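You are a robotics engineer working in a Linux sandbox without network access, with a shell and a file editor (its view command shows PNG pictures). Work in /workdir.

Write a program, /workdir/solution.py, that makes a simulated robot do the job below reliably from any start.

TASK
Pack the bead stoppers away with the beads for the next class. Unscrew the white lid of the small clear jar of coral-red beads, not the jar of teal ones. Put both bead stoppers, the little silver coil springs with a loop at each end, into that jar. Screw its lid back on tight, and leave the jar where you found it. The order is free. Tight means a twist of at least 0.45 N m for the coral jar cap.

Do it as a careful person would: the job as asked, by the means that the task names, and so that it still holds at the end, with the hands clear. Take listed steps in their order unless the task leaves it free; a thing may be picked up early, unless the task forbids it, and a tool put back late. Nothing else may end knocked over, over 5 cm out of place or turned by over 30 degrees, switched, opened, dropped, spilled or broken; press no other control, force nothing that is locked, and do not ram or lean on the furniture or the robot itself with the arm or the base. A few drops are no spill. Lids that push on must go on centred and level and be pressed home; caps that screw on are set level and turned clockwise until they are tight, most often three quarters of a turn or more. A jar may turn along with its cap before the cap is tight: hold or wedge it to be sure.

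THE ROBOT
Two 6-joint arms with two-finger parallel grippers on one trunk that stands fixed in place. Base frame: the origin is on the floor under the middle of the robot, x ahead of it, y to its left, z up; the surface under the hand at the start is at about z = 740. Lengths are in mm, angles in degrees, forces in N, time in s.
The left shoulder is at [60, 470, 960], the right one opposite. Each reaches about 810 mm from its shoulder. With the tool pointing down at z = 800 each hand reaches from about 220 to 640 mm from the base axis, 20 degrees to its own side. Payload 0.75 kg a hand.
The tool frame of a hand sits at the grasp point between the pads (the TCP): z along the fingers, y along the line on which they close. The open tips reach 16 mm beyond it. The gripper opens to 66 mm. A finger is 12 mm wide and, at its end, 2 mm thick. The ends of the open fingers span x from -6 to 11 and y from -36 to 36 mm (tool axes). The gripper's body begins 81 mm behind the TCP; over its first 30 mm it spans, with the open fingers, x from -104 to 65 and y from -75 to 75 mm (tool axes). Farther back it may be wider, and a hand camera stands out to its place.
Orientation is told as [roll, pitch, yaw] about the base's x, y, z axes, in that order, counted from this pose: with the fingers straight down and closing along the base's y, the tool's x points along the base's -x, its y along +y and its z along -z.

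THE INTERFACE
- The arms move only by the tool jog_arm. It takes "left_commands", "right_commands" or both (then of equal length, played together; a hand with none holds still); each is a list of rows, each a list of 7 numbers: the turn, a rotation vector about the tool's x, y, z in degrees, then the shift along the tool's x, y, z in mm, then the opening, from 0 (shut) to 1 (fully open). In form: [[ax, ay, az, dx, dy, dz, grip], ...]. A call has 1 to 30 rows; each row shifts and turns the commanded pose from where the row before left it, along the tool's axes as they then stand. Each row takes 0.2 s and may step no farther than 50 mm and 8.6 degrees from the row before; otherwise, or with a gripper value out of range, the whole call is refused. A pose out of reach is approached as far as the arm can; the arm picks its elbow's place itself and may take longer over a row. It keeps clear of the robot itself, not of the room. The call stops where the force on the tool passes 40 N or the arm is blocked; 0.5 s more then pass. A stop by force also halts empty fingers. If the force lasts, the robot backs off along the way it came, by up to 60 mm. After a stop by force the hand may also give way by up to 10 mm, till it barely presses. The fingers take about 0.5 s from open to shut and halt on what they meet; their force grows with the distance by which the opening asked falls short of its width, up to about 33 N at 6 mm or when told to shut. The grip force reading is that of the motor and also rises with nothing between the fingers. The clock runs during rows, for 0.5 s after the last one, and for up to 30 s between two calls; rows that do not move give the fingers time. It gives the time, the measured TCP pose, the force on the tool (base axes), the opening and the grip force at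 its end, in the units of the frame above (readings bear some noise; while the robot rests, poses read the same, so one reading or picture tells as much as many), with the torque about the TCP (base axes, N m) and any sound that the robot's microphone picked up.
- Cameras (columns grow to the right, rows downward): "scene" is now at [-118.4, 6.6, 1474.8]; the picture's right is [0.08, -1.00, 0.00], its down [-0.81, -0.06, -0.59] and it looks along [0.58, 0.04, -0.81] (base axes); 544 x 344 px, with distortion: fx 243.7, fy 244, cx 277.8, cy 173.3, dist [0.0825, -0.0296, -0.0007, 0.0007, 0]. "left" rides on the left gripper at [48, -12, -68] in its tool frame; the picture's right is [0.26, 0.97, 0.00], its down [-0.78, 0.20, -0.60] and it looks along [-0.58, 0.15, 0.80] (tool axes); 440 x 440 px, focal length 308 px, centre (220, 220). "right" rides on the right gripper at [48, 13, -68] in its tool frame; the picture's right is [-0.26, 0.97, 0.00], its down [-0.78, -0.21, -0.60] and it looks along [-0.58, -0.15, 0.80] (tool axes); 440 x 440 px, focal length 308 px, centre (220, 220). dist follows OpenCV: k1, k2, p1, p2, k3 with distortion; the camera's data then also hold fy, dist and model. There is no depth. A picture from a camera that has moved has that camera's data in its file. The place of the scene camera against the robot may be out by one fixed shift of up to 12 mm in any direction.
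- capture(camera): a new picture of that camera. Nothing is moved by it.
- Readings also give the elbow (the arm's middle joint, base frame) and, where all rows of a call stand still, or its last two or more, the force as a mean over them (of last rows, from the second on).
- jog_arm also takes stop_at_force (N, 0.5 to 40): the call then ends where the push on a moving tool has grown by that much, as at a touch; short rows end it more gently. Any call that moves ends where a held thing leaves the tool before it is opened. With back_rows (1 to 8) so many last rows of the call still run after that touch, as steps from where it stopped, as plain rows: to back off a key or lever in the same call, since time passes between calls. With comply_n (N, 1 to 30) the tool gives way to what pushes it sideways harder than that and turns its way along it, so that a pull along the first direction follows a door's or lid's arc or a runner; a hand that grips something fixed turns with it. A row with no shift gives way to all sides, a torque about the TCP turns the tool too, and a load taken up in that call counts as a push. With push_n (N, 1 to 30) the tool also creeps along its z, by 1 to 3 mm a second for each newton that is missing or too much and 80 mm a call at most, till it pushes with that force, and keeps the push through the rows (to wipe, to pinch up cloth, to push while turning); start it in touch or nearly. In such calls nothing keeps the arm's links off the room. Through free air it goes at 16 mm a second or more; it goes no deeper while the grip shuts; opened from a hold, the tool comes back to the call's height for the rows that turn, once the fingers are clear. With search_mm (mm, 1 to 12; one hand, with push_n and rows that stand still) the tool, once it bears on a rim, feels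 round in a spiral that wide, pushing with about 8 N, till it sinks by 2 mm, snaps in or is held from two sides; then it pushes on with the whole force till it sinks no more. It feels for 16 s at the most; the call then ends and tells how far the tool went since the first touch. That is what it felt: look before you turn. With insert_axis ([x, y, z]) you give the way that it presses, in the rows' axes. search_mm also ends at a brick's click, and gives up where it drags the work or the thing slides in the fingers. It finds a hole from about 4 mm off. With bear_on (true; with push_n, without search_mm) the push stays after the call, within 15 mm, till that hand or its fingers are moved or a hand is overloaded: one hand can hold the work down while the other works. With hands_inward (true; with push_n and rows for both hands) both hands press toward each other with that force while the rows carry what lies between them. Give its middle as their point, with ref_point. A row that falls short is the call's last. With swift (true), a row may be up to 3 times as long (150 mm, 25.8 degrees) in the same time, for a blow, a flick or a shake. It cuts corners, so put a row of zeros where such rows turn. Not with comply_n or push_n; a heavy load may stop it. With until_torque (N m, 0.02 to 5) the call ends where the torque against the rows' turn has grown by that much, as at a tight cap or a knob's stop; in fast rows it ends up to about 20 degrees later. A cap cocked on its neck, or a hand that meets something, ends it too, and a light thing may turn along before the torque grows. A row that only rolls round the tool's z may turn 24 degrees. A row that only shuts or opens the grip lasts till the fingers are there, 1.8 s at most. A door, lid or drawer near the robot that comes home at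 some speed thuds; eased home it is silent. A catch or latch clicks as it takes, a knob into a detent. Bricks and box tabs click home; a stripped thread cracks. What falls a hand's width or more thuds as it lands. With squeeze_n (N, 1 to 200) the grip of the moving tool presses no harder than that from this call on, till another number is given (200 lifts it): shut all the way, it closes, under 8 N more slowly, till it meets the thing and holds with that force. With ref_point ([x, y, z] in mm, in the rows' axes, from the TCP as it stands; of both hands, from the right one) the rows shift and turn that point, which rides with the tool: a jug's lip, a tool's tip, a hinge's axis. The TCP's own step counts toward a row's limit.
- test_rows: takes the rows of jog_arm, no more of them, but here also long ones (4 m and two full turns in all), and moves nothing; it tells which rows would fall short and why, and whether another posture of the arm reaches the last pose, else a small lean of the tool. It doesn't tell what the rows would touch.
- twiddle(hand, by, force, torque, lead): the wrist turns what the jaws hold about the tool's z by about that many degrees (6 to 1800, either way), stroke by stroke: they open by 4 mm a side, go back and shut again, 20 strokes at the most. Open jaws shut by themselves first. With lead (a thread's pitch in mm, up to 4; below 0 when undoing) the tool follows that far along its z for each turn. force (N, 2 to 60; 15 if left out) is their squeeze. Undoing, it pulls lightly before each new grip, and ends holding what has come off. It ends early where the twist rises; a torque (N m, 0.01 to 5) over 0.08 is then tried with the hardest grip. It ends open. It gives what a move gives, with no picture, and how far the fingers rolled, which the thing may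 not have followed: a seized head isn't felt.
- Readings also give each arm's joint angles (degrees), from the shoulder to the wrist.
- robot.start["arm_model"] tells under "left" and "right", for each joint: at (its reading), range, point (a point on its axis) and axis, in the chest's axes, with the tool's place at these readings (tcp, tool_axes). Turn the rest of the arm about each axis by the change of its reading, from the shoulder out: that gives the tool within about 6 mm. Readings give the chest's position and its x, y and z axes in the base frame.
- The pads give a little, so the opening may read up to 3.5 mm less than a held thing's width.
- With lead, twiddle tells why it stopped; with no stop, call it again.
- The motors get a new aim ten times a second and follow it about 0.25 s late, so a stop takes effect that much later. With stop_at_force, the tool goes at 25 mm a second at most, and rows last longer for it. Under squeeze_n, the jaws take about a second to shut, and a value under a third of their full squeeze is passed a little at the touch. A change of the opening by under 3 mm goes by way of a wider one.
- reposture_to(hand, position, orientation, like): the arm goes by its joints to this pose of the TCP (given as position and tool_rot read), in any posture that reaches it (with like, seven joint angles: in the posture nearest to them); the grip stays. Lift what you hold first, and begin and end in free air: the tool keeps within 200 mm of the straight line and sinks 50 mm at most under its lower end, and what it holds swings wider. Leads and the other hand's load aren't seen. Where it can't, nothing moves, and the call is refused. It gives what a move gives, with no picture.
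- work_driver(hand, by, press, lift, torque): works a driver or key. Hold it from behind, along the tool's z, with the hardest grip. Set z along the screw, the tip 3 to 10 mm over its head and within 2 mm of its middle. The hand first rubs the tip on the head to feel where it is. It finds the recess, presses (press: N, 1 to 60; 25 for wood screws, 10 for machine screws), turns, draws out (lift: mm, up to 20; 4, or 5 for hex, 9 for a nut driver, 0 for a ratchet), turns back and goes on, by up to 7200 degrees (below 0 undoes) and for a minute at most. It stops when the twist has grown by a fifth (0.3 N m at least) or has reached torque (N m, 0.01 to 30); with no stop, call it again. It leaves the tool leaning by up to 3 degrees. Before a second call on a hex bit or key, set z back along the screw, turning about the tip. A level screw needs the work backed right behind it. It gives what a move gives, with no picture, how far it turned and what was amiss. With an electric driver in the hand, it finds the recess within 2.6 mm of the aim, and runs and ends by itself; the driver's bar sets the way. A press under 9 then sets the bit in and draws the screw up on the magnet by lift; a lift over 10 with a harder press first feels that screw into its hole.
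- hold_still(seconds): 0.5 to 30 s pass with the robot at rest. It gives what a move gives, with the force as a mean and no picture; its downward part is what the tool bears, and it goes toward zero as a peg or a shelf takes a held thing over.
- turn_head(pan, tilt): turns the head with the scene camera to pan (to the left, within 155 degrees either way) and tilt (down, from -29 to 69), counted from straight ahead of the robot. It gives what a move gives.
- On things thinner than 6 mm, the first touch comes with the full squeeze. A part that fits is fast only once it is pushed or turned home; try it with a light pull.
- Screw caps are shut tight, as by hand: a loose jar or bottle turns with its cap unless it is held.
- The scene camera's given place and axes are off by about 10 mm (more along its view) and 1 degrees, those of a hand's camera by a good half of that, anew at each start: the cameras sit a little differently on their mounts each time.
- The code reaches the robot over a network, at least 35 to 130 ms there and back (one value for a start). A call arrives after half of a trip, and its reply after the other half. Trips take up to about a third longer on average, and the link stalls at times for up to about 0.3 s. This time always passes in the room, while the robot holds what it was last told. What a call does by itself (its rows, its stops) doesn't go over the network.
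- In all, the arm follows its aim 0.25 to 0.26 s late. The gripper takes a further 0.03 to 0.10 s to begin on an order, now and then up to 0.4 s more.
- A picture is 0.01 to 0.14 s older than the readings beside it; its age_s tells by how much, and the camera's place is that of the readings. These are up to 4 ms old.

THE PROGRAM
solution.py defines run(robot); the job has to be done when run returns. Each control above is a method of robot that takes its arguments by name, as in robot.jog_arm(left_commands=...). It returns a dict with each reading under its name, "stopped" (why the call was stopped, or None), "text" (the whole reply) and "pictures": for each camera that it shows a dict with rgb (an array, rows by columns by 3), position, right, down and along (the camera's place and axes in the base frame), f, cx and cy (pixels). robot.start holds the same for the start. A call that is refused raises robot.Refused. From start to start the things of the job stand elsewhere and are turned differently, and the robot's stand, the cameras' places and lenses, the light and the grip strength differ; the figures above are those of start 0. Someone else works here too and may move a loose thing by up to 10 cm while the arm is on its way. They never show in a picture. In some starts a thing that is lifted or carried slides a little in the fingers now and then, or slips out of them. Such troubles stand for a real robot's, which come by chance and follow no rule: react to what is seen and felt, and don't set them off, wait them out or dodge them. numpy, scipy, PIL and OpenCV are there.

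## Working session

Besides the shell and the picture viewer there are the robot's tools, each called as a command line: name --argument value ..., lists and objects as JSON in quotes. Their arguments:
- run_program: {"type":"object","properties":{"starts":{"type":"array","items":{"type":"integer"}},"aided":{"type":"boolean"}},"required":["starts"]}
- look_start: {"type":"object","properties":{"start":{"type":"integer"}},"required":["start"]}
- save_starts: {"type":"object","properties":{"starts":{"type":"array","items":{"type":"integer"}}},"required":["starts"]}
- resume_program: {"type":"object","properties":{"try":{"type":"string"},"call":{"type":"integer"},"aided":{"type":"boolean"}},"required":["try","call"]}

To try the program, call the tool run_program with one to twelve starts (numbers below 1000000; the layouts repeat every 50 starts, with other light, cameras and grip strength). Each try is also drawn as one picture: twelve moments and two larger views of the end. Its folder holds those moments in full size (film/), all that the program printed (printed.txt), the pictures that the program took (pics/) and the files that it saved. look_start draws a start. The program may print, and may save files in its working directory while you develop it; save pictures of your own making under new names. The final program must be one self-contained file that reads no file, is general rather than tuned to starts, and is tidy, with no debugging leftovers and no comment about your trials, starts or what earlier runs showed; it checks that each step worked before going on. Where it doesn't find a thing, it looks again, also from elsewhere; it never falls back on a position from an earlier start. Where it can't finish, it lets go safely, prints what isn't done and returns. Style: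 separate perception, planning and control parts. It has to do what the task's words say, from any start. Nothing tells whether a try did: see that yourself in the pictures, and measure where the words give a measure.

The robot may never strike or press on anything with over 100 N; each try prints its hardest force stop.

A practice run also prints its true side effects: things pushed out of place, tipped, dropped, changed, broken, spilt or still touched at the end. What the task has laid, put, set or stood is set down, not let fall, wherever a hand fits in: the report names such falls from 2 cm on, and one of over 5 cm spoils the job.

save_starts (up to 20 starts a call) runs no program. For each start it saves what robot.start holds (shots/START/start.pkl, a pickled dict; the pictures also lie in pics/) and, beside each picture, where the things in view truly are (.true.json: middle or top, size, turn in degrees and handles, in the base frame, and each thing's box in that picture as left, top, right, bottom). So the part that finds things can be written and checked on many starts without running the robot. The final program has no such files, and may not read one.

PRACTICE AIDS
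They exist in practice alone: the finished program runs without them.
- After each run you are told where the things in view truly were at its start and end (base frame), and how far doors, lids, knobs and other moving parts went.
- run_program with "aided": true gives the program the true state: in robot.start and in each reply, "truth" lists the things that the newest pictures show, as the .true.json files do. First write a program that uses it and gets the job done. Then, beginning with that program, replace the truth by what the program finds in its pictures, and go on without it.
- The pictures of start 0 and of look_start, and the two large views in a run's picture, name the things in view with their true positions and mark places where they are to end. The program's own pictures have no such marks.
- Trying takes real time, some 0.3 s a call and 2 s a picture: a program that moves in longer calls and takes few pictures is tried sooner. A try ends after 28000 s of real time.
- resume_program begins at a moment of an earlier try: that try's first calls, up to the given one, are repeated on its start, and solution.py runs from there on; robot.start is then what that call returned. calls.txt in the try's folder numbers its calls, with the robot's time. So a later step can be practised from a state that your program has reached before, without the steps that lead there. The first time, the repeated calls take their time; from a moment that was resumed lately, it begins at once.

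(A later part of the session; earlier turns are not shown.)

View /workdir/pics/a.png

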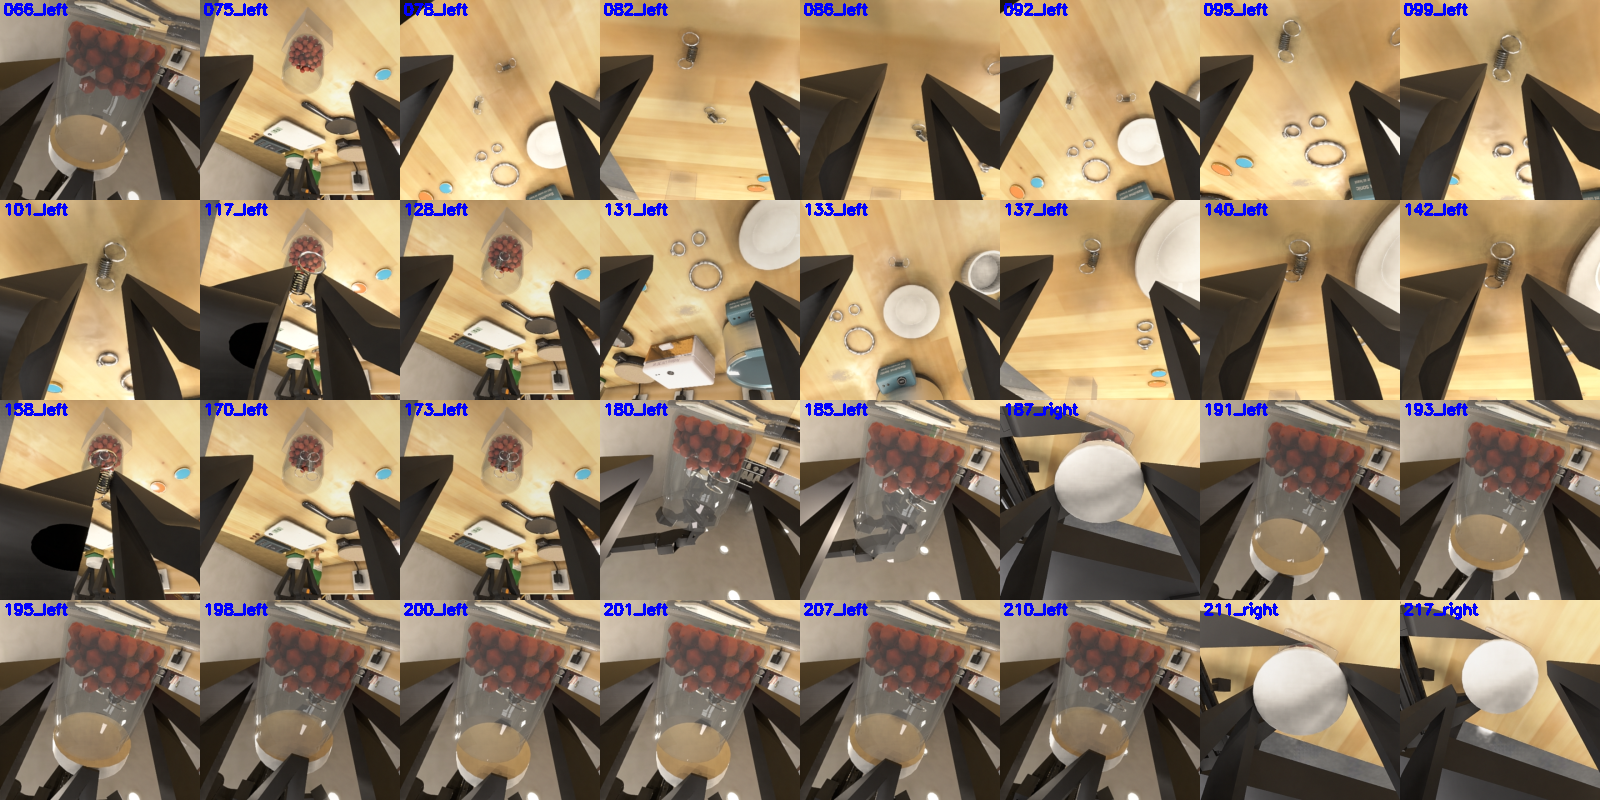

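View /workdir/pics/b.png

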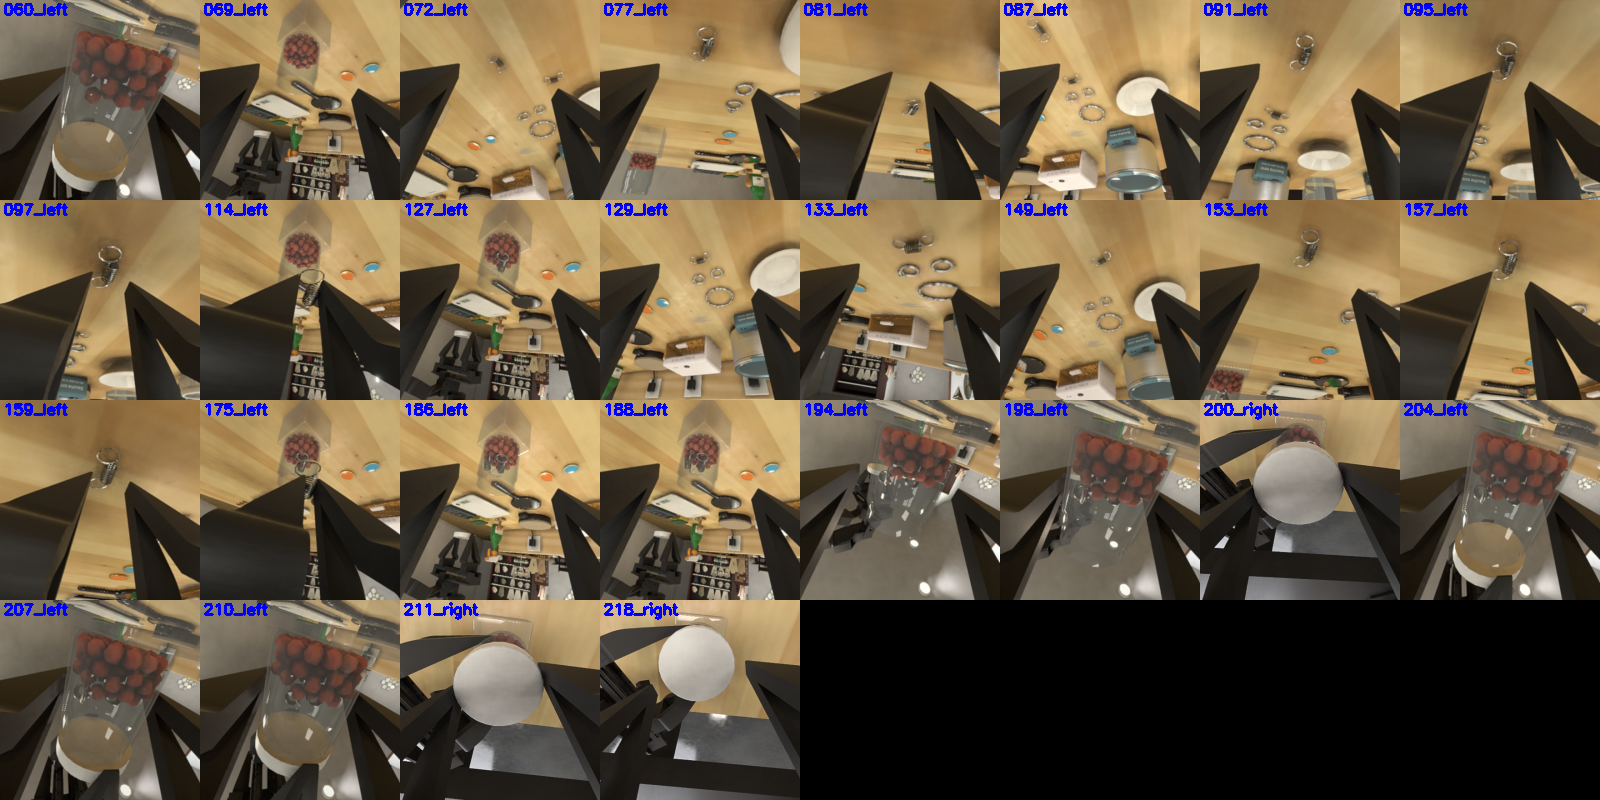

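View /workdir/pics/c.png

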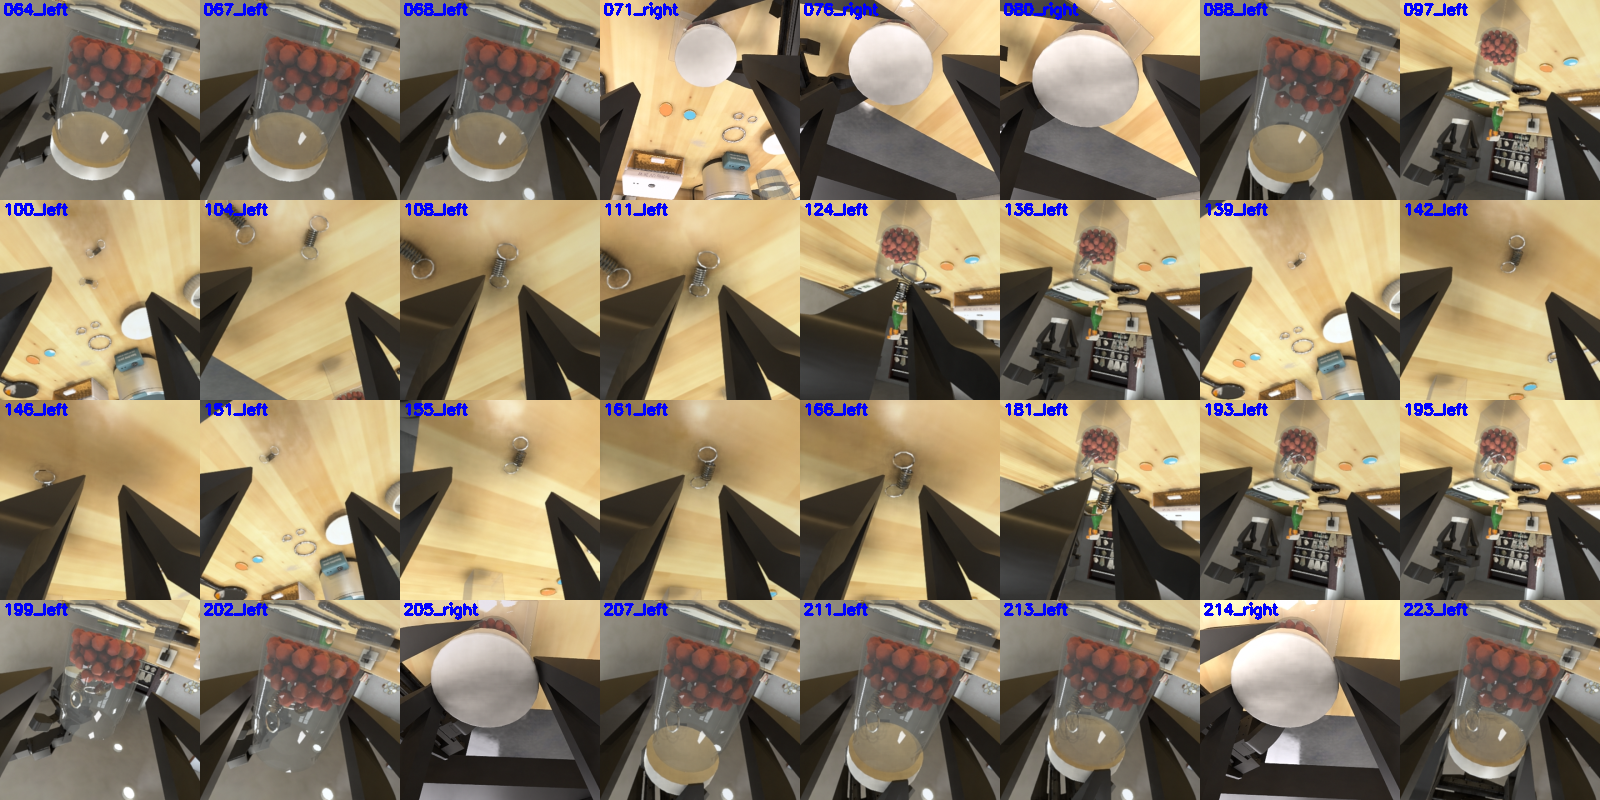

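```bash
cd /workdir; for s in 31 48; do echo == $s; awk '/## DROP/{buf=""} {buf=buf"\n"substr($0,1,170)} /LOST/{print buf}' runs/068_start$s/trace.txt | grep -v "^$" | grep -v "centre_in\|stand_aside" | cut -c1-150 | head -75; done
```

```text
== 31
## DROP 1 [442.9 -38.6 818.5]
193 note st[ 499.5 -102.6  744.6] h120 r15 s0.127 op 65.9/66.1 v26  
193 rake [ 499.5 -102.6  744.6] op 65.9/66.1 v26  
193 try_for  op 65.9/66.1 v26  
198 note st[ 497.9 -102.9  744.6] h120 r15 s0.162 op 65.9/66.1 v27  
198 rake [ 497.9 -102.9  744.6] op 65.9/66.1 v27  
198 try_for  op 65.9/66.1 v27  
203 note st[ 498.1 -104.   744.6] h120 r15 s0.148 op 65.9/66.1 v28  
203 rake [ 498.1 -104.   744.6] op 65.9/66.1 v28  
203 try_for  op 65.9/66.1 v28  
208 note st[ 497.9 -103.4  744.6] h120 r15 s0.165 op 65.9/66.1 v29  
208 rake [ 497.9 -103.4  744.6] op 65.9/66.1 v29  
208 try_for  op 65.9/66.1 v29  
214 note  op 65.9/66.1 v30  
218 note  op 65.9/66.1 v31  
223 note  op 65.9/66.1 v32  
228 note  op 65.9/66.1 v33  
232 note  op 65.9/66.1 v34  
235 note  op 65.9/66.1 v35  
243 note  op 65.9/66.1 v36  
249 note  op 65.9/66.1 v37  
249 fetch  op 65.9/66.1 v37  
264 note  op 65.9/66.1 v38  
269 note  op 65.9/66.1 v39  
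274 note st[ 494.1 -102.2  744.6] h300 r105 s0.120 op 65.9/66.1 v40  
274 rake [ 494.1 -102.2  744.6] op 65.9/66.1 v40  
274 try_for  op 65.9/66.1 v40  
278 note  op 65.9/66.1 v41  
284 note st[496.9 -99.9 744.6] h120 r15 s0.150 op 65.9/66.1 v42  
284 rake [496.9 -99.9 744.6] op 65.9/66.1 v42  
284 try_for  op 65.9/66.1 v42  
289 note  op 65.9/66.1 v43  
293 note st[498.  -96.7 744.6] h124 r15 s0.070 op 65.9/66.1 v44  
293 rake [498.  -96.7 744.6] op 65.9/66.1 v44  
293 try_for  op 65.9/66.1 v44  
298 note st[497.  -97.3 744.6] h319 r195 s0.086 op 65.9/66.1 v45  
298 rake [497.  -97.3 744.6] op 65.9/66.1 v45  
298 try_for  op 65.9/66.1 v45  
303 note  op 65.9/66.1 v46  
307 note  op 65.9/66.1 v47  
307 fetch  op 65.9/66.1 v47  
307 pass_over False op 65.9/66.1 v47  
## OUTCOME drop 1 ([42, 48, -91], 121, 0) LOST views 26+22 jar moved 0
## DROP 5 [397.6 -65.6 848.7]
519 note st[ 413.8 -136.8  744.6] h90 r105 s0.095 op 66.1/66.1 v66  
519 rake [ 413.8 -136.8  744.6] op 66.1/66.1 v66  
519 try_for  op 66.1/66.1 v66  
525 note st[ 414.2 -136.6  744.6] h94 r105 s0.103 op 66.1/66.1 v67  
525 rake [ 414.2 -136.6  744.6] op 66.1/66.1 v67  
525 try_for  op 66.1/66.1 v67  
529 note st[ 411.5 -138.4  744.6] h94 r105 s0.117 op 66.1/66.1 v68  
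529 rake [ 411.5 -138.4  744.6] op 66.1/66.1 v68  
529 try_for  op 66.1/66.1 v68  
533 note st[ 412.2 -139.8  744.6] h94 r105 s0.108 op 66.1/66.1 v69  
533 rake [ 412.2 -139.8  744.6] op 66.1/66.1 v69  
533 try_for  op 66.1/66.1 v69  
538 note  op 66.1/66.1 v70  
542 note  op 66.1/66.1 v71  
546 note  op 66.1/66.1 v72  
550 note  op 66.1/66.1 v73  
554 note  op 66.1/66.1 v74  
557 note  op 66.1/66.1 v75  
565 note  op 66.1/66.1 v76  
570 note  op 66.1/66.1 v77  
570 fetch  op 66.1/66.1 v77  
583 note st[ 412.  -132.8  744.6] h274 r105 s0.070 op 66.1/66.1 v78  
583 rake [ 412.  -132.8  744.6] op 66.1/66.1 v78  
583 try_for  op 66.1/66.1 v78  
587 note  op 66.1/66.1 v79  
592 note  op 66.1/66.1 v80  
596 note st[ 411.  -134.3  744.6] h274 r105 s0.081 op 66.1/66.1 v81  
596 rake [ 411.  -134.3  744.6] op 66.1/66.1 v81  
596 try_for  op 66.1/66.1 v81  
600 note  op 66.1/66.1 v82  
606 note st[ 414.4 -131.5  744.6] h278 r105 s0.083 op 66.1/66.1 v83  
== 48
## DROP 4 [362.1 -81.6 927.8]
314 note st[364.3 -96.7 744.6] h71 r242 s0.128 op 66.0/66.0 v36  
   l settle<4.0 n1 miss[ 0.8 -1.1  1.6] q[52.1 60.1] 
   track st[355.7 -94.2 746.2] h251 r242 s0.142 [  9.2 -11.5  68.5] v37
   l settle<2.0 n1 miss[-0.5  1.4 -0.8] q[55.8 59. ] 
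   track st[354.6 -89.1 749.2] h253 r242 s0.153 [10.4 -2.6 30.4] v38
   l settle<1.5 n1 miss[-0.1 -0.5  0.1] q[56.2 59.5] 
   track st[354.3 -89.8 748.5] h253 r242 s0.152 [ 9.7 -1.4 24.3] v39
   l settle<1.4 n0 miss[0.2 0.3 0.8] q[56.2 59.5] 
336 come_down  op 25.6/66.0 v39  
   ## left opening 9.5 -> 1.8 at 339.3 pos [356.6, -89.3, 754.5]
339 pinch st[354.3 -89.8 748.5] h253 r242 s0.152 op 1.8/66.0 v39  
349 pick  op 66.0/66.0 v39  ead jar[401, -151, 836]y-90t0 jar cap[401, -151, 869]y-90t0 stopper[360, -109, 744]y-108t133 stopper[493, 127, 745]y20t0
349 try_for  op 66.0/66.0 v39  
    reposture left 349.1 -> 350.0 moved [-0.  -0.  -0.   0.   0.1 -0.1]
353 note st[ 371.1 -107.9  744.6] h75 r242 s0.091 op 66.0/66.0 v40  
353 rake [ 371.1 -107.9  744.6] op 66.0/66.0 v40  
353 try_for  op 66.0/66.0 v40  
358 note st[ 370.  -107.7  744.6] h71 r242 s0.104 op 66.0/66.0 v41  
358 rake [ 370.  -107.7  744.6] op 66.0/66.0 v41  
358 try_for  op 66.0/66.0 v41  
363 note st[ 370.5 -106.7  744.6] h75 r242 s0.109 op 66.0/66.0 v42  
363 rake [ 370.5 -106.7  744.6] op 66.0/66.0 v42  
363 try_for  op 66.0/66.0 v42  
368 note  op 66.0/66.0 v43  
372 note  op 66.0/66.0 v44  
379 note  op 66.0/66.0 v45  
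385 note  op 66.0/66.0 v46  
390 note  op 66.0/66.0 v47  
395 note  op 66.0/66.0 v48  
398 note  op 66.0/66.0 v49  
402 note  op 66.0/66.0 v50  
407 note  op 66.0/66.0 v51  
407 fetch  op 66.0/66.0 v51  
427 note st[ 361.5 -114.4  744.6] h252 r242 s0.102 op 66.0/66.0 v52  
427 rake [ 361.5 -114.4  744.6] op 66.0/66.0 v52  
427 try_for  op 66.0/66.0 v52  
431 note st[ 361.9 -114.4  744.6] h252 r242 s0.093 op 66.0/66.0 v53  
431 rake [ 361.9 -114.4  744.6] op 66.0/66.0 v53  
431 try_for  op 66.0/66.0 v53  
435 note st[ 362.3 -114.7  744.6] h248 r242 s0.093 op 66.0/66.0 v54  
435 rake [ 362.3 -114.7  744.6] op 66.0/66.0 v54  
435 try_for  op 66.0/66.0 v54  
439 note st[ 361.9 -114.9  744.6] h252 r242 s0.104 op 66.0/66.0 v55  
439 rake [ 361.9 -114.9  744.6] op 66.0/66.0 v55  
439 try_for  op 66.0/66.0 v55  
445 note  op 66.0/66.0 v56  
449 note  op 66.0/66.0 v57  
454 note  op 66.0/66.0 v58  
458 note  op 66.0/66.0 v59  
465 note  op 66.0/66.0 v60  
471 note  op 66.0/66.0 v61  
471 fetch  op 66.0/66.0 v61  
471 pass_over False op 66.0/66.0 v61  
## OUTCOME drop 4 ([-47, 52, -92], -108, 133) LOST views 36+26 jar moved 0
```

run_program --starts '[249,250,251,252,253,254,255,256,257,258,259,260]'

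```text
start 249: the program ran to its end; ended at 301 s after 178 calls; force stops 0; side effects: none; picture: runs/070_start249/film.png
truly, at the start (base frame, mm): coral bead jar middle [400.0, -200.0, 836.0], turned -90.0 degrees; spring bead stopper middle [379.0, 29.0, 745.0], turned 143.0 degrees; spring bead stopper middle [489.0, -15.0, 745.0], turned 174.0 degrees; coral jar cap middle [400.0, -200.0, 869.0], turned -90.0 degrees; acrylic block middle [400.0, -200.0, 770.0], turned -90.0 degrees; oval resin pendant middle [580.0, -220.0, 742.0], turned -90.0 degrees; round resin pendant middle [580.0, -160.0, 742.0], turned -90.0 degrees; silver band ring middle [550.0, 0.0, 742.0], turned -90.0 degrees; silver signet ring middle [550.0, -40.0, 744.0], turned -90.0 degrees; hand mirror middle [635.0, -365.0, 746.0], turned 0.0 degrees; repair dish middle [590.0, 110.0, 752.0], turned -90.0 degrees
truly, at the end (base frame, mm): coral bead jar middle [400.0, -201.0, 836.0], turned -90.0 degrees; spring bead stopper middle [403.0, -205.0, 839.0], turned 133.0 degrees; spring bead stopper middle [408.0, -191.0, 835.0], turned 139.0 degrees; coral jar cap middle [400.0, -201.0, 869.0], turned -27.0 degrees; acrylic block middle [400.0, -200.0, 770.0], turned -90.0 degrees; oval resin pendant middle [580.0, -220.0, 742.0], turned -90.0 degrees; round resin pendant middle [580.0, -160.0, 742.0], turned -90.0 degrees; tool drawer middle [454.0, 42.0, 637.0], slid to 0.0 (shut 0.0, open 340.0); silver bangle middle [620.0, -20.0, 743.0], turned -90.0 degrees; repair dish middle [590.0, 110.0, 752.0], turned -90.0 degrees; hand mirror middle [635.0, -365.0, 746.0], turned 0.0 degrees; bead dish middle [565.0, 260.0, 757.0], turned -90.0 degrees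; packing drawer middle [454.0, -487.0, 637.0], slid to 0.0 (shut 0.0, open 340.0)
truly, parts that move: packing drawer slides from 0 (shut) to 340 (open) mm: 0 at the start, 0 to 0 on the way, 0 at the end; tool drawer slides from 0 (shut) to 340 (open) mm: 0 at the start, 0 to 0 on the way, 0 at the end; cleaner start key slides from 0 (shut) to 2 (open) mm: -0 at the start, -0 to -0 on the way, -0 at the end; lamp timer key slides from 0 (shut) to 2 (open) mm: -0 at the start, -0 to -0 on the way, -0 at the end; lamp tray slides from 0 (shut) to 100 (open) mm: 0 at the start, 0 to 0 on the way, 0 at the end; turntable key slides from 0 (shut) to 2 (open) mm: -0 at the start, -0 to -0 on the way, -0 at the end
Both stoppers are in the jar and its lid is tight.

start 250: the program ran to its end; ended at 385 s after 222 calls; force stops 0; side effects: bead stopper was dropped, not set down; picture: runs/070_start250/film.png
truly, at the start (base frame, mm): coral bead jar middle [350.0, -150.0, 836.0], turned -90.0 degrees; spring bead stopper middle [418.0, 144.0, 745.0], turned 5.0 degrees; spring bead stopper middle [439.0, 37.0, 745.0], turned -92.0 degrees; coral jar cap middle [350.0, -150.0, 869.0], turned -90.0 degrees; acrylic block middle [350.0, -150.0, 770.0], turned -90.0 degrees; silver band ring middle [500.0, 50.0, 742.0], turned -90.0 degrees; silver signet ring middle [500.0, 10.0, 744.0], turned -90.0 degrees; repair dish middle [540.0, 160.0, 752.0], turned -90.0 degrees; oval resin pendant middle [530.0, -170.0, 742.0], turned -90.0 degrees; silver bangle middle [570.0, 30.0, 743.0], turned -90.0 degrees; round resin pendant middle [530.0, -110.0, 742.0], turned -90.0 degrees; bead dish middle [515.0, 310.0, 757.0], turned -90.0 degrees
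truly, at the end (base frame, mm): coral bead jar middle [349.0, -151.0, 836.0], turned -91.0 degrees; spring bead stopper middle [347.0, -155.0, 834.0], turned -67.0 degrees; coral jar cap middle [349.0, -151.0, 869.0], turned -32.0 degrees; acrylic block middle [350.0, -150.0, 770.0], turned -90.0 degrees; teal jar cap middle [600.0, 350.0, 809.0], turned -90.0 degrees; purple bracelet middle [570.0, 505.0, 852.0], turned -90.0 degrees; bead dish middle [515.0, 310.0, 757.0], turned -90.0 degrees; teal bead jar middle [600.0, 350.0, 776.0], turned -90.0 degrees; bead scale tare button middle [499.0, -565.0, 759.0], slid to -0.0 (shut 0.0, open 2.0); repair dish middle [540.0, 160.0, 752.0], turned -90.0 degrees; oval resin pendant middle [530.0, -170.0, 742.0], turned -90.0 degrees; bracelet arm middle [570.0, 530.0, 810.0], turned -90.0 degrees; bead scale middle [585.0, -510.0, 749.0], turned -90.0 degrees; measuring jug middle [740.0, 260.0, 812.0], turned -150.0 degrees; hand mirror middle [585.0, -315.0, 746.0], turned 0.0 degrees; round resin pendant middle [530.0, -110.0, 742.0], turned -90.0 degrees
truly, parts that move: cleaner start key slides from 0 (shut) to 2 (open) mm: -0 at the start, -0 to -0 on the way, -0 at the end; bead scale tare button slides from 0 (shut) to 2 (open) mm: -0 at the start, -0 to -0 on the way, -0 at the end; lamp timer key slides from 0 (shut) to 2 (open) mm: -0 at the start, -0 to -0 on the way, -0 at the end; lamp tray slides from 0 (shut) to 100 (open) mm: 0 at the start, 0 to 0 on the way, 0 at the end; turntable key slides from 0 (shut) to 2 (open) mm: -0 at the start, -0 to -0 on the way, -0 at the end; turntable plate turns from 0 (shut) to 360 (open) degrees: -0 at the start, -0 to -0 on the way, -0 at the end; cleaner lid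 turns from 0 (shut) to 100 (open) degrees: -0 at the start, -0 to -0 on the way, -0 at the end; 10 dollar key slides from 0 (shut) to 2 (open) mm: -0 at the start, -0 to -0 on the way, -0 at the end
Not done: 1 of 2 stoppers were not seen to go into the jar.

start 251: the program ran to its end; ended at 279 s after 168 calls; force stops 0; side effects: none; picture: runs/070_start251/film.png
truly, at the start (base frame, mm): coral bead jar middle [350.0, -200.0, 836.0], turned -90.0 degrees; spring bead stopper middle [369.0, 124.0, 745.0], turned 14.0 degrees; spring bead stopper middle [443.0, 79.0, 745.0], turned 34.0 degrees; coral jar cap middle [350.0, -200.0, 869.0], turned -90.0 degrees; acrylic block middle [350.0, -200.0, 770.0], turned -90.0 degrees; silver band ring middle [500.0, 0.0, 742.0], turned -90.0 degrees; silver signet ring middle [500.0, -40.0, 744.0], turned -90.0 degrees; repair dish middle [540.0, 110.0, 752.0], turned -90.0 degrees; round resin pendant middle [530.0, -160.0, 742.0], turned -90.0 degrees; oval resin pendant middle [530.0, -220.0, 742.0], turned -90.0 degrees
truly, at the end (base frame, mm): coral bead jar middle [348.0, -201.0, 836.0], turned -91.0 degrees; spring bead stopper middle [348.0, -205.0, 835.0], turned -55.0 degrees; spring bead stopper middle [345.0, -196.0, 841.0], turned -51.0 degrees; coral jar cap middle [348.0, -201.0, 869.0], turned -10.0 degrees; acrylic block middle [350.0, -200.0, 770.0], turned -90.0 degrees; oval resin pendant middle [530.0, -220.0, 742.0], turned -90.0 degrees; round resin pendant middle [530.0, -160.0, 742.0], turned -90.0 degrees; silver bangle middle [570.0, -20.0, 743.0], turned -90.0 degrees; repair dish middle [540.0, 110.0, 752.0], turned -90.0 degrees; hand mirror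 middle [585.0, -365.0, 746.0], turned 0.0 degrees; bead dish middle [515.0, 260.0, 757.0], turned -90.0 degrees
truly, parts that move: cleaner start key slides from 0 (shut) to 2 (open) mm: -0 at the start, -0 to -0 on the way, -0 at the end; lamp timer key slides from 0 (shut) to 2 (open) mm: -0 at the start, -0 to -0 on the way, -0 at the end; lamp tray slides from 0 (shut) to 100 (open) mm: 0 at the start, 0 to 0 on the way, 0 at the end; turntable key slides from 0 (shut) to 2 (open) mm: -0 at the start, -0 to -0 on the way, -0 at the end; reader OK key slides from 0 (shut) to 2 (open) mm: -0 at the start, -0 to -0 on the way, -0 at the end; bead scale tare button slides from 0 (shut) to 2 (open) mm: -0 at the start, -0 to -0 on the way, -0 at the end; cleaner lid turns from 0 (shut) to 100 (open) degrees: -0 at the start, -0 to -0 on the way, -0 at the end
Both stoppers are in the jar and its lid is tight.

start 252: the program ran to its end; ended at 310 s after 183 calls; force stops 0; side effects: none; picture: runs/070_start252/film.png
truly, at the start (base frame, mm): coral bead jar middle [400.0, -100.0, 836.0], turned -90.0 degrees; spring bead stopper middle [402.0, 183.0, 745.0], turned -84.0 degrees; spring bead stopper middle [462.0, 120.0, 745.0], turned 61.0 degrees; coral jar cap middle [400.0, -100.0, 869.0], turned -90.0 degrees; acrylic block middle [400.0, -100.0, 770.0], turned -90.0 degrees; silver band ring middle [550.0, 100.0, 742.0], turned -90.0 degrees; silver signet ring middle [550.0, 60.0, 744.0], turned -90.0 degrees; repair dish middle [590.0, 210.0, 752.0], turned -90.0 degrees; silver bangle middle [620.0, 80.0, 743.0], turned -90.0 degrees; tool drawer middle [454.0, 142.0, 637.0], slid to 0.0 (shut 0.0, open 340.0); round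 resin pendant middle [580.0, -60.0, 742.0], turned -90.0 degrees; oval resin pendant middle [580.0, -120.0, 742.0], turned -90.0 degrees; bead dish middle [565.0, 360.0, 757.0], turned -90.0 degrees
truly, at the end (base frame, mm): coral bead jar middle [399.0, -98.0, 836.0], turned -89.0 degrees; spring bead stopper middle [399.0, -103.0, 835.0], turned -66.0 degrees; spring bead stopper middle [413.0, -92.0, 837.0], turned 116.0 degrees; coral jar cap middle [399.0, -98.0, 869.0], turned -29.0 degrees; acrylic block middle [400.0, -100.0, 770.0], turned -90.0 degrees; silver signet ring middle [550.0, 60.0, 744.0], turned -90.0 degrees; oval resin pendant middle [580.0, -120.0, 742.0], turned -90.0 degrees; round resin pendant middle [580.0, -60.0, 742.0], turned -90.0 degrees; tool drawer middle [454.0, 142.0, 637.0], slid to 0.0 (shut 0.0, open 340.0); silver bangle middle [620.0, 80.0, 743.0], turned -90.0 degrees; repair dish middle [590.0, 210.0, 752.0], turned -90.0 degrees; hand mirror middle [635.0, -265.0, 746.0], turned 0.0 degrees; bead dish middle [565.0, 360.0, 757.0], turned -90.0 degrees; packing drawer middle [454.0, -387.0, 637.0], slid to 0.0 (shut 0.0, open 340.0)
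truly, parts that move: tool drawer slides from 0 (shut) to 340 (open) mm: 0 at the start, 0 to 0 on the way, 0 at the end; packing drawer slides from 0 (shut) to 340 (open) mm: 0 at the start, 0 to 0 on the way, 0 at the end; turntable key slides from 0 (shut) to 2 (open) mm: -0 at the start, -0 to -0 on the way, -0 at the end; bead scale tare button slides from 0 (shut) to 2 (open) mm: -0 at the start, -0 to -0 on the way, -0 at the end; 10 dollar key slides from 0 (shut) to 2 (open) mm: -0 at the start, -0 to -0 on the way, -0 at the end; lamp timer key slides from 0 (shut) to 2 (open) mm: -0 at the start, -0 to -0 on the way, -0 at the end; lamp tray slides from 0 (shut) to 100 (open) mm: 0 at the start, 0 to 0 on the way, 0 at the end; cleaner start key slides from 0 (shut) to 2 (open) mm: -0 at the start, -0 to -0 on the way, -0 at the end
Both stoppers are in the jar and its lid is tight.

start 253: the program ran to its end; ended at 320 s after 189 calls; force stops 0; side effects: none; picture: runs/070_start253/film.png
truly, at the start (base frame, mm): coral bead jar middle [350.0, -150.0, 836.0], turned -90.0 degrees; spring bead stopper middle [283.0, 146.0, 745.0], turned -80.0 degrees; spring bead stopper middle [382.0, 174.0, 745.0], turned -154.0 degrees; coral jar cap middle [350.0, -150.0, 869.0], turned -90.0 degrees; acrylic block middle [350.0, -150.0, 770.0], turned -90.0 degrees; silver band ring middle [500.0, 50.0, 742.0], turned -90.0 degrees; silver signet ring middle [500.0, 10.0, 744.0], turned -90.0 degrees; repair dish middle [540.0, 160.0, 752.0], turned -90.0 degrees; oval resin pendant middle [530.0, -170.0, 742.0], turned -90.0 degrees; round resin pendant middle [530.0, -110.0, 742.0], turned -90.0 degrees; silver bangle middle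 [570.0, 30.0, 743.0], turned -90.0 degrees
truly, at the end (base frame, mm): coral bead jar middle [349.0, -152.0, 836.0], turned -90.0 degrees; spring bead stopper middle [346.0, -156.0, 834.0], turned -66.0 degrees; spring bead stopper middle [359.0, -144.0, 837.0], turned 137.0 degrees; coral jar cap middle [349.0, -152.0, 869.0], turned -25.0 degrees; acrylic block middle [350.0, -150.0, 770.0], turned -90.0 degrees; oval resin pendant middle [530.0, -170.0, 742.0], turned -90.0 degrees; round resin pendant middle [530.0, -110.0, 742.0], turned -90.0 degrees; silver bangle middle [570.0, 30.0, 743.0], turned -90.0 degrees; repair dish middle [540.0, 160.0, 752.0], turned -90.0 degrees; hand mirror middle [585.0, -315.0, 746.0], turned 0.0 degrees; bead dish middle [515.0, 310.0, 757.0], turned -90.0 degrees
truly, parts that move: bead scale tare button slides from 0 (shut) to 2 (open) mm: -0 at the start, -0 to -0 on the way, -0 at the end; cleaner start key slides from 0 (shut) to 2 (open) mm: -0 at the start, -0 to -0 on the way, -0 at the end; cleaner lid turns from 0 (shut) to 100 (open) degrees: -0 at the start, -0 to -0 on the way, -0 at the end; lamp timer key slides from 0 (shut) to 2 (open) mm: -0 at the start, -0 to -0 on the way, -0 at the end; lamp tray slides from 0 (shut) to 100 (open) mm: 0 at the start, 0 to 0 on the way, 0 at the end; turntable key slides from 0 (shut) to 2 (open) mm: -0 at the start, -0 to -0 on the way, -0 at the end; turntable plate turns from 0 (shut) to 360 (open) degrees: -0 at the start, -0 to -0 on the way, -0 at the end; 10 dollar key slides from 0 (shut) to 2 (open) mm: -0 at the start, -0 to -0 on the way, -0 at the end
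Both stoppers are in the jar and its lid is tight.

start 254: the program ran to its end; ended at 319 s after 184 calls; force stops 0; side effects: none; picture: runs/070_start254/film.png
truly, at the start (base frame, mm): coral bead jar middle [450.0, -150.0, 836.0], turned -90.0 degrees; spring bead stopper middle [474.0, 100.0, 745.0], turned -90.0 degrees; spring bead stopper middle [527.0, 52.0, 745.0], turned -24.0 degrees; coral jar cap middle [450.0, -150.0, 869.0], turned -90.0 degrees; acrylic block middle [450.0, -150.0, 770.0], turned -90.0 degrees
truly, at the end (base frame, mm): coral bead jar middle [450.0, -150.0, 836.0], turned -82.0 degrees; spring bead stopper middle [444.0, -157.0, 836.0], turned -12.0 degrees; spring bead stopper middle [452.0, -145.0, 831.0], turned 60.0 degrees; coral jar cap middle [450.0, -150.0, 869.0], turned -30.0 degrees; acrylic block middle [450.0, -150.0, 770.0], turned -90.0 degrees; silver signet ring middle [600.0, 10.0, 744.0], turned -90.0 degrees; oval resin pendant middle [630.0, -170.0, 742.0], turned -90.0 degrees; round resin pendant middle [630.0, -110.0, 742.0], turned -90.0 degrees; tool drawer middle [504.0, 92.0, 637.0], slid to 0.0 (shut 0.0, open 340.0); silver bangle middle [670.0, 30.0, 743.0], turned -90.0 degrees; repair dish middle [640.0, 160.0, 752.0], turned -90.0 degrees; hand mirror middle [685.0, -315.0, 746.0], turned 0.0 degrees; packing drawer middle [504.0, -437.0, 637.0], slid to 0.0 (shut 0.0, open 340.0)
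truly, parts that move: tool drawer slides from 0 (shut) to 340 (open) mm: 0 at the start, 0 to 0 on the way, 0 at the end; packing drawer slides from 0 (shut) to 340 (open) mm: 0 at the start, 0 to 0 on the way, 0 at the end; bead scale tare button slides from 0 (shut) to 2 (open) mm: -0 at the start, -0 to -0 on the way, -0 at the end; lamp timer key slides from 0 (shut) to 2 (open) mm: -0 at the start, -0 to -0 on the way, -0 at the end; lamp tray slides from 0 (shut) to 100 (open) mm: 0 at the start, 0 to 0 on the way, 0 at the end; cleaner start key slides from 0 (shut) to 2 (open) mm: -0 at the start, -0 to -0 on the way, -0 at the end; turntable plate turns from 0 (shut) to 360 (open) degrees: -0 at the start, -0 to -0 on the way, -0 at the end; turntable key slides from 0 (shut) to 2 (open) mm: -0 at the start, -0 to -0 on the way, -0 at the end
Both stoppers are in the jar and its lid is tight.

start 255: the program ran to its end; ended at 317 s after 179 calls; force stops 0; side effects: none; picture: runs/070_start255/film.png
truly, at the start (base frame, mm): coral bead jar middle [350.0, -150.0, 836.0], turned -90.0 degrees; spring bead stopper middle [286.0, 129.0, 745.0], turned -122.0 degrees; spring bead stopper middle [423.0, 85.0, 745.0], turned -12.0 degrees; coral jar cap middle [350.0, -150.0, 869.0], turned -90.0 degrees; acrylic block middle [350.0, -150.0, 770.0], turned -90.0 degrees; oval resin pendant middle [530.0, -170.0, 742.0], turned -90.0 degrees; round resin pendant middle [530.0, -110.0, 742.0], turned -90.0 degrees; silver band ring middle [500.0, 50.0, 742.0], turned -90.0 degrees; silver signet ring middle [500.0, 10.0, 744.0], turned -90.0 degrees; repair dish middle [540.0, 160.0, 752.0], turned -90.0 degrees; hand mirror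 middle [585.0, -315.0, 746.0], turned 0.0 degrees; silver bangle middle [570.0, 30.0, 743.0], turned -90.0 degrees
truly, at the end (base frame, mm): coral bead jar middle [349.0, -152.0, 836.0], turned -90.0 degrees; spring bead stopper middle [349.0, -156.0, 834.0], turned -62.0 degrees; spring bead stopper middle [338.0, -155.0, 840.0], turned -68.0 degrees; coral jar cap middle [349.0, -152.0, 869.0], turned -28.0 degrees; acrylic block middle [350.0, -150.0, 770.0], turned -90.0 degrees; oval resin pendant middle [530.0, -170.0, 742.0], turned -90.0 degrees; round resin pendant middle [530.0, -110.0, 742.0], turned -90.0 degrees; silver bangle middle [570.0, 30.0, 743.0], turned -90.0 degrees; repair dish middle [540.0, 160.0, 752.0], turned -90.0 degrees; hand mirror middle [585.0, -315.0, 746.0], turned 0.0 degrees; cleaner start key middle [664.0, 94.0, 783.0], slid to -0.0 (shut 0.0, open 2.0); bead dish middle [515.0, 310.0, 757.0], turned -90.0 degrees
truly, parts that move: bead scale tare button slides from 0 (shut) to 2 (open) mm: -0 at the start, -0 to -0 on the way, -0 at the end; turntable key slides from 0 (shut) to 2 (open) mm: -0 at the start, -0 to -0 on the way, -0 at the end; 10 dollar key slides from 0 (shut) to 2 (open) mm: -0 at the start, -0 to -0 on the way, -0 at the end; lamp timer key slides from 0 (shut) to 2 (open) mm: -0 at the start, -0 to -0 on the way, -0 at the end; lamp tray slides from 0 (shut) to 100 (open) mm: 0 at the start, 0 to 0 on the way, 0 at the end; cleaner start key slides from 0 (shut) to 2 (open) mm: -0 at the start, -0 to -0 on the way, -0 at the end; turntable plate turns from 0 (shut) to 360 (open) degrees: -0 at the start, -0 to -0 on the way, -0 at the end
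Both stoppers are in the jar and its lid is tight.

start 256: the program ran to its end; ended at 349 s after 211 calls; force stops 0; side effects: none; picture: runs/070_start256/film.png
truly, at the start (base frame, mm): coral bead jar middle [400.0, -200.0, 836.0], turned -90.0 degrees; spring bead stopper middle [305.0, -9.0, 745.0], turned 21.0 degrees; spring bead stopper middle [416.0, 97.0, 745.0], turned 84.0 degrees; coral jar cap middle [400.0, -200.0, 869.0], turned -90.0 degrees; acrylic block middle [400.0, -200.0, 770.0], turned -90.0 degrees; silver band ring middle [550.0, 0.0, 742.0], turned -90.0 degrees; silver signet ring middle [550.0, -40.0, 744.0], turned -90.0 degrees; repair dish middle [590.0, 110.0, 752.0], turned -90.0 degrees
truly, at the end (base frame, mm): coral bead jar middle [399.0, -200.0, 836.0], turned -88.0 degrees; spring bead stopper middle [396.0, -205.0, 834.0], turned -66.0 degrees; spring bead stopper middle [411.0, -197.0, 837.0], turned 113.0 degrees; coral jar cap middle [399.0, -200.0, 869.0], turned -16.0 degrees; acrylic block middle [400.0, -200.0, 770.0], turned -90.0 degrees; oval resin pendant middle [580.0, -220.0, 742.0], turned -90.0 degrees; round resin pendant middle [580.0, -160.0, 742.0], turned -90.0 degrees; tool drawer middle [454.0, 42.0, 637.0], slid to 0.0 (shut 0.0, open 340.0); silver bangle middle [620.0, -20.0, 743.0], turned -90.0 degrees; repair dish middle [590.0, 110.0, 752.0], turned -90.0 degrees; hand mirror middle [635.0, -365.0, 746.0], turned 0.0 degrees; bead dish middle [565.0, 260.0, 757.0], turned -90.0 degrees; packing drawer middle [454.0, -487.0, 637.0], slid to 0.0 (shut 0.0, open 340.0)
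truly, parts that move: tool drawer slides from 0 (shut) to 340 (open) mm: 0 at the start, 0 to 0 on the way, 0 at the end; cleaner start key slides from 0 (shut) to 2 (open) mm: -0 at the start, -0 to -0 on the way, -0 at the end; packing drawer slides from 0 (shut) to 340 (open) mm: 0 at the start, 0 to 0 on the way, 0 at the end; lamp timer key slides from 0 (shut) to 2 (open) mm: -0 at the start, -0 to -0 on the way, -0 at the end; lamp tray slides from 0 (shut) to 100 (open) mm: 0 at the start, 0 to 0 on the way, 0 at the end; bead scale tare button slides from 0 (shut) to 2 (open) mm: -0 at the start, -0 to -0 on the way, -0 at the end; turntable key slides from 0 (shut) to 2 (open) mm: -0 at the start, -0 to -0 on the way, -0 at the end
Both stoppers are in the jar and its lid is tight.

start 257: the program ran to its end; ended at 305 s after 176 calls; force stops 0; side effects: none; picture: runs/070_start257/film.png
truly, at the start (base frame, mm): coral bead jar middle [350.0, -100.0, 836.0], turned -90.0 degrees; spring bead stopper middle [342.0, 193.0, 745.0], turned -175.0 degrees; spring bead stopper middle [407.0, 224.0, 745.0], turned -70.0 degrees; coral jar cap middle [350.0, -100.0, 869.0], turned -90.0 degrees; acrylic block middle [350.0, -100.0, 770.0], turned -90.0 degrees; silver band ring middle [500.0, 100.0, 742.0], turned -90.0 degrees; repair dish middle [540.0, 210.0, 752.0], turned -90.0 degrees
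truly, at the end (base frame, mm): coral bead jar middle [348.0, -99.0, 836.0], turned -90.0 degrees; spring bead stopper middle [345.0, -90.0, 835.0], turned -78.0 degrees; spring bead stopper middle [352.0, -109.0, 846.0], turned -42.0 degrees; coral jar cap middle [348.0, -99.0, 869.0], turned -28.0 degrees; acrylic block middle [350.0, -100.0, 770.0], turned -90.0 degrees; oval resin pendant middle [530.0, -120.0, 742.0], turned -90.0 degrees; round resin pendant middle [530.0, -60.0, 742.0], turned -90.0 degrees; silver bangle middle [570.0, 80.0, 743.0], turned -90.0 degrees; repair dish middle [540.0, 210.0, 752.0], turned -90.0 degrees; hand mirror middle [585.0, -265.0, 746.0], turned 0.0 degrees; bead dish middle [515.0, 360.0, 757.0], turned -90.0 degrees
truly, parts that move: cleaner start key slides from 0 (shut) to 2 (open) mm: -0 at the start, -0 to -0 on the way, -0 at the end; bead scale tare button slides from 0 (shut) to 2 (open) mm: -0 at the start, -0 to -0 on the way, -0 at the end; 10 dollar key slides from 0 (shut) to 2 (open) mm: -0 at the start, -0 to -0 on the way, -0 at the end; lamp timer key slides from 0 (shut) to 2 (open) mm: -0 at the start, -0 to -0 on the way, -0 at the end; lamp tray slides from 0 (shut) to 100 (open) mm: 0 at the start, 0 to 0 on the way, 0 at the end; turntable plate turns from 0 (shut) to 360 (open) degrees: -0 at the start, -0 to -0 on the way, -0 at the end; turntable key slides from 0 (shut) to 2 (open) mm: -0 at the start, -0 to -0 on the way, -0 at the end; cleaner lid turns from 0 (shut) to 100 (open) degrees: -0 at the start, -0 to -0 on the way, -0 at the end
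Both stoppers are in the jar and its lid is tight.

start 258: the program ran to its end; ended at 433 s after 251 calls; force stops 0; side effects: none; picture: runs/070_start258/film.png
truly, at the start (base frame, mm): coral bead jar middle [450.0, -200.0, 836.0], turned -90.0 degrees; spring bead stopper middle [368.0, 5.0, 745.0], turned -147.0 degrees; spring bead stopper middle [539.0, 114.0, 745.0], turned -126.0 degrees; coral jar cap middle [450.0, -200.0, 869.0], turned -90.0 degrees; acrylic block middle [450.0, -200.0, 770.0], turned -90.0 degrees; oval resin pendant middle [630.0, -220.0, 742.0], turned -90.0 degrees; round resin pendant middle [630.0, -160.0, 742.0], turned -90.0 degrees; silver signet ring middle [600.0, -40.0, 744.0], turned -90.0 degrees; silver band ring middle [600.0, 0.0, 742.0], turned -90.0 degrees
truly, at the end (base frame, mm): coral bead jar middle [450.0, -199.0, 836.0], turned -87.0 degrees; spring bead stopper middle [454.0, -203.0, 841.0], turned 96.0 degrees; spring bead stopper middle [442.0, -200.0, 833.0], turned -117.0 degrees; coral jar cap middle [450.0, -199.0, 869.0], turned -28.0 degrees; acrylic block middle [450.0, -200.0, 770.0], turned -90.0 degrees; silver signet ring middle [600.0, -40.0, 744.0], turned -90.0 degrees; oval resin pendant middle [630.0, -220.0, 742.0], turned -90.0 degrees; round resin pendant middle [630.0, -160.0, 742.0], turned -90.0 degrees; silver band ring middle [600.0, 0.0, 742.0], turned -90.0 degrees; tool drawer middle [504.0, 42.0, 637.0], slid to 0.0 (shut 0.0, open 340.0); silver bangle middle [670.0, -20.0, 743.0], turned -90.0 degrees; repair dish middle [640.0, 110.0, 752.0], turned -90.0 degrees; hand mirror middle [685.0, -365.0, 746.0], turned 0.0 degrees; cleaner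 start key middle [764.0, 44.0, 783.0], slid to -0.0 (shut 0.0, open 2.0); lamp timer key middle [860.0, -210.0, 826.0], slid to -0.0 (shut 0.0, open 2.0); packing drawer middle [504.0, -487.0, 637.0], slid to 0.0 (shut 0.0, open 340.0)
truly, parts that move: bead scale tare button slides from 0 (shut) to 2 (open) mm: -0 at the start, -0 to -0 on the way, -0 at the end; packing drawer slides from 0 (shut) to 340 (open) mm: 0 at the start, 0 to 0 on the way, 0 at the end; tool drawer slides from 0 (shut) to 340 (open) mm: 0 at the start, 0 to 0 on the way, 0 at the end; lamp timer key slides from 0 (shut) to 2 (open) mm: -0 at the start, -0 to -0 on the way, -0 at the end; lamp tray slides from 0 (shut) to 100 (open) mm: 0 at the start, 0 to 0 on the way, 0 at the end; cleaner start key slides from 0 (shut) to 2 (open) mm: -0 at the start, -0 to -0 on the way, -0 at the end; turntable key slides from 0 (shut) to 2 (open) mm: -0 at the start, -0 to -0 on the way, -0 at the end; turntable plate turns from 0 (shut) to 360 (open) degrees: -0 at the start, -0 to -0 on the way, -0 at the end
Both stoppers are in the jar and its lid is tight.

start 259: the program ran to its end; ended at 373 s after 222 calls; force stops 0; side effects: none; picture: runs/070_start259/film.png
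truly, at the start (base frame, mm): coral bead jar middle [400.0, -150.0, 836.0], turned -90.0 degrees; spring bead stopper middle [373.0, 159.0, 745.0], turned -7.0 degrees; spring bead stopper middle [455.0, 160.0, 745.0], turned -15.0 degrees; coral jar cap middle [400.0, -150.0, 869.0], turned -90.0 degrees; acrylic block middle [400.0, -150.0, 770.0], turned -90.0 degrees; oval resin pendant middle [580.0, -170.0, 742.0], turned -90.0 degrees; round resin pendant middle [580.0, -110.0, 742.0], turned -90.0 degrees; silver signet ring middle [550.0, 10.0, 744.0], turned -90.0 degrees; silver band ring middle [550.0, 50.0, 742.0], turned -90.0 degrees
truly, at the end (base frame, mm): coral bead jar middle [402.0, -149.0, 836.0], turned -89.0 degrees; spring bead stopper middle [400.0, -153.0, 835.0], turned -73.0 degrees; spring bead stopper middle [407.0, -145.0, 840.0], turned -40.0 degrees; coral jar cap middle [402.0, -149.0, 869.0], turned -17.0 degrees; acrylic block middle [400.0, -150.0, 770.0], turned -90.0 degrees; silver signet ring middle [550.0, 10.0, 744.0], turned -90.0 degrees; oval resin pendant middle [580.0, -170.0, 742.0], turned -90.0 degrees; round resin pendant middle [580.0, -110.0, 742.0], turned -90.0 degrees; tool drawer middle [454.0, 92.0, 637.0], slid to 0.0 (shut 0.0, open 340.0); silver bangle middle [620.0, 30.0, 743.0], turned -90.0 degrees; repair dish middle [590.0, 160.0, 752.0], turned -90.0 degrees; hand mirror middle [635.0, -315.0, 746.0], turned 0.0 degrees; bead dish middle [565.0, 310.0, 757.0], turned -90.0 degrees; packing drawer middle [454.0, -437.0, 637.0], slid to 0.0 (shut 0.0, open 340.0)
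truly, parts that move: packing drawer slides from 0 (shut) to 340 (open) mm: 0 at the start, 0 to 0 on the way, 0 at the end; 10 dollar key slides from 0 (shut) to 2 (open) mm: -0 at the start, -0 to -0 on the way, -0 at the end; turntable key slides from 0 (shut) to 2 (open) mm: -0 at the start, -0 to -0 on the way, -0 at the end; tool drawer slides from 0 (shut) to 340 (open) mm: 0 at the start, 0 to 0 on the way, 0 at the end; bead scale tare button slides from 0 (shut) to 2 (open) mm: -0 at the start, -0 to -0 on the way, -0 at the end; lamp timer key slides from 0 (shut) to 2 (open) mm: -0 at the start, -0 to -0 on the way, -0 at the end; lamp tray slides from 0 (shut) to 100 (open) mm: 0 at the start, 0 to 0 on the way, 0 at the end; cleaner start key slides from 0 (shut) to 2 (open) mm: -0 at the start, -0 to -0 on the way, -0 at the end
Both stoppers are in the jar and its lid is tight.

start 260: the program ran to its end; ended at 313 s after 189 calls; force stops 0; side effects: none; picture: runs/070_start260/film.png
truly, at the start (base frame, mm): coral bead jar middle [400.0, -150.0, 836.0], turned -90.0 degrees; spring bead stopper middle [428.0, 42.0, 745.0], turned 76.0 degrees; spring bead stopper middle [468.0, 32.0, 745.0], turned 105.0 degrees; coral jar cap middle [400.0, -150.0, 869.0], turned -90.0 degrees; acrylic block middle [400.0, -150.0, 770.0], turned -90.0 degrees; oval resin pendant middle [580.0, -170.0, 742.0], turned -90.0 degrees; round resin pendant middle [580.0, -110.0, 742.0], turned -90.0 degrees; silver signet ring middle [550.0, 10.0, 744.0], turned -90.0 degrees
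truly, at the end (base frame, mm): coral bead jar middle [401.0, -151.0, 836.0], turned -86.0 degrees; spring bead stopper middle [401.0, -154.0, 834.0], turned 104.0 degrees; spring bead stopper middle [400.0, -144.0, 842.0], turned 138.0 degrees; coral jar cap middle [401.0, -151.0, 869.0], turned -24.0 degrees; acrylic block middle [400.0, -150.0, 770.0], turned -90.0 degrees; oval resin pendant middle [580.0, -170.0, 742.0], turned -90.0 degrees; round resin pendant middle [580.0, -110.0, 742.0], turned -90.0 degrees; tool drawer middle [454.0, 92.0, 637.0], slid to 0.0 (shut 0.0, open 340.0); silver bangle middle [620.0, 30.0, 743.0], turned -90.0 degrees; repair dish middle [590.0, 160.0, 752.0], turned -90.0 degrees; hand mirror middle [635.0, -315.0, 746.0], turned 0.0 degrees; packing drawer middle [454.0, -437.0, 637.0], slid to 0.0 (shut 0.0, open 340.0); bead dish middle [565.0, 310.0, 757.0], turned -90.0 degrees
truly, parts that move: packing drawer slides from 0 (shut) to 340 (open) mm: 0 at the start, 0 to 0 on the way, 0 at the end; tool drawer slides from 0 (shut) to 340 (open) mm: 0 at the start, 0 to 0 on the way, 0 at the end; cleaner start key slides from 0 (shut) to 2 (open) mm: -0 at the start, -0 to -0 on the way, -0 at the end; bead scale tare button slides from 0 (shut) to 2 (open) mm: -0 at the start, -0 to -0 on the way, -0 at the end; lamp timer key slides from 0 (shut) to 2 (open) mm: -0 at the start, -0 to -0 on the way, -0 at the end; lamp tray slides from 0 (shut) to 100 (open) mm: 0 at the start, 0 to 0 on the way, 0 at the end; turntable key slides from 0 (shut) to 2 (open) mm: -0 at the start, -0 to -0 on the way, -0 at the end; turntable plate turns from 0 (shut) to 360 (open) degrees: -0 at the start, -0 to -0 on the way, -0 at the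 end
Both stoppers are in the jar and its lid is tight.
```

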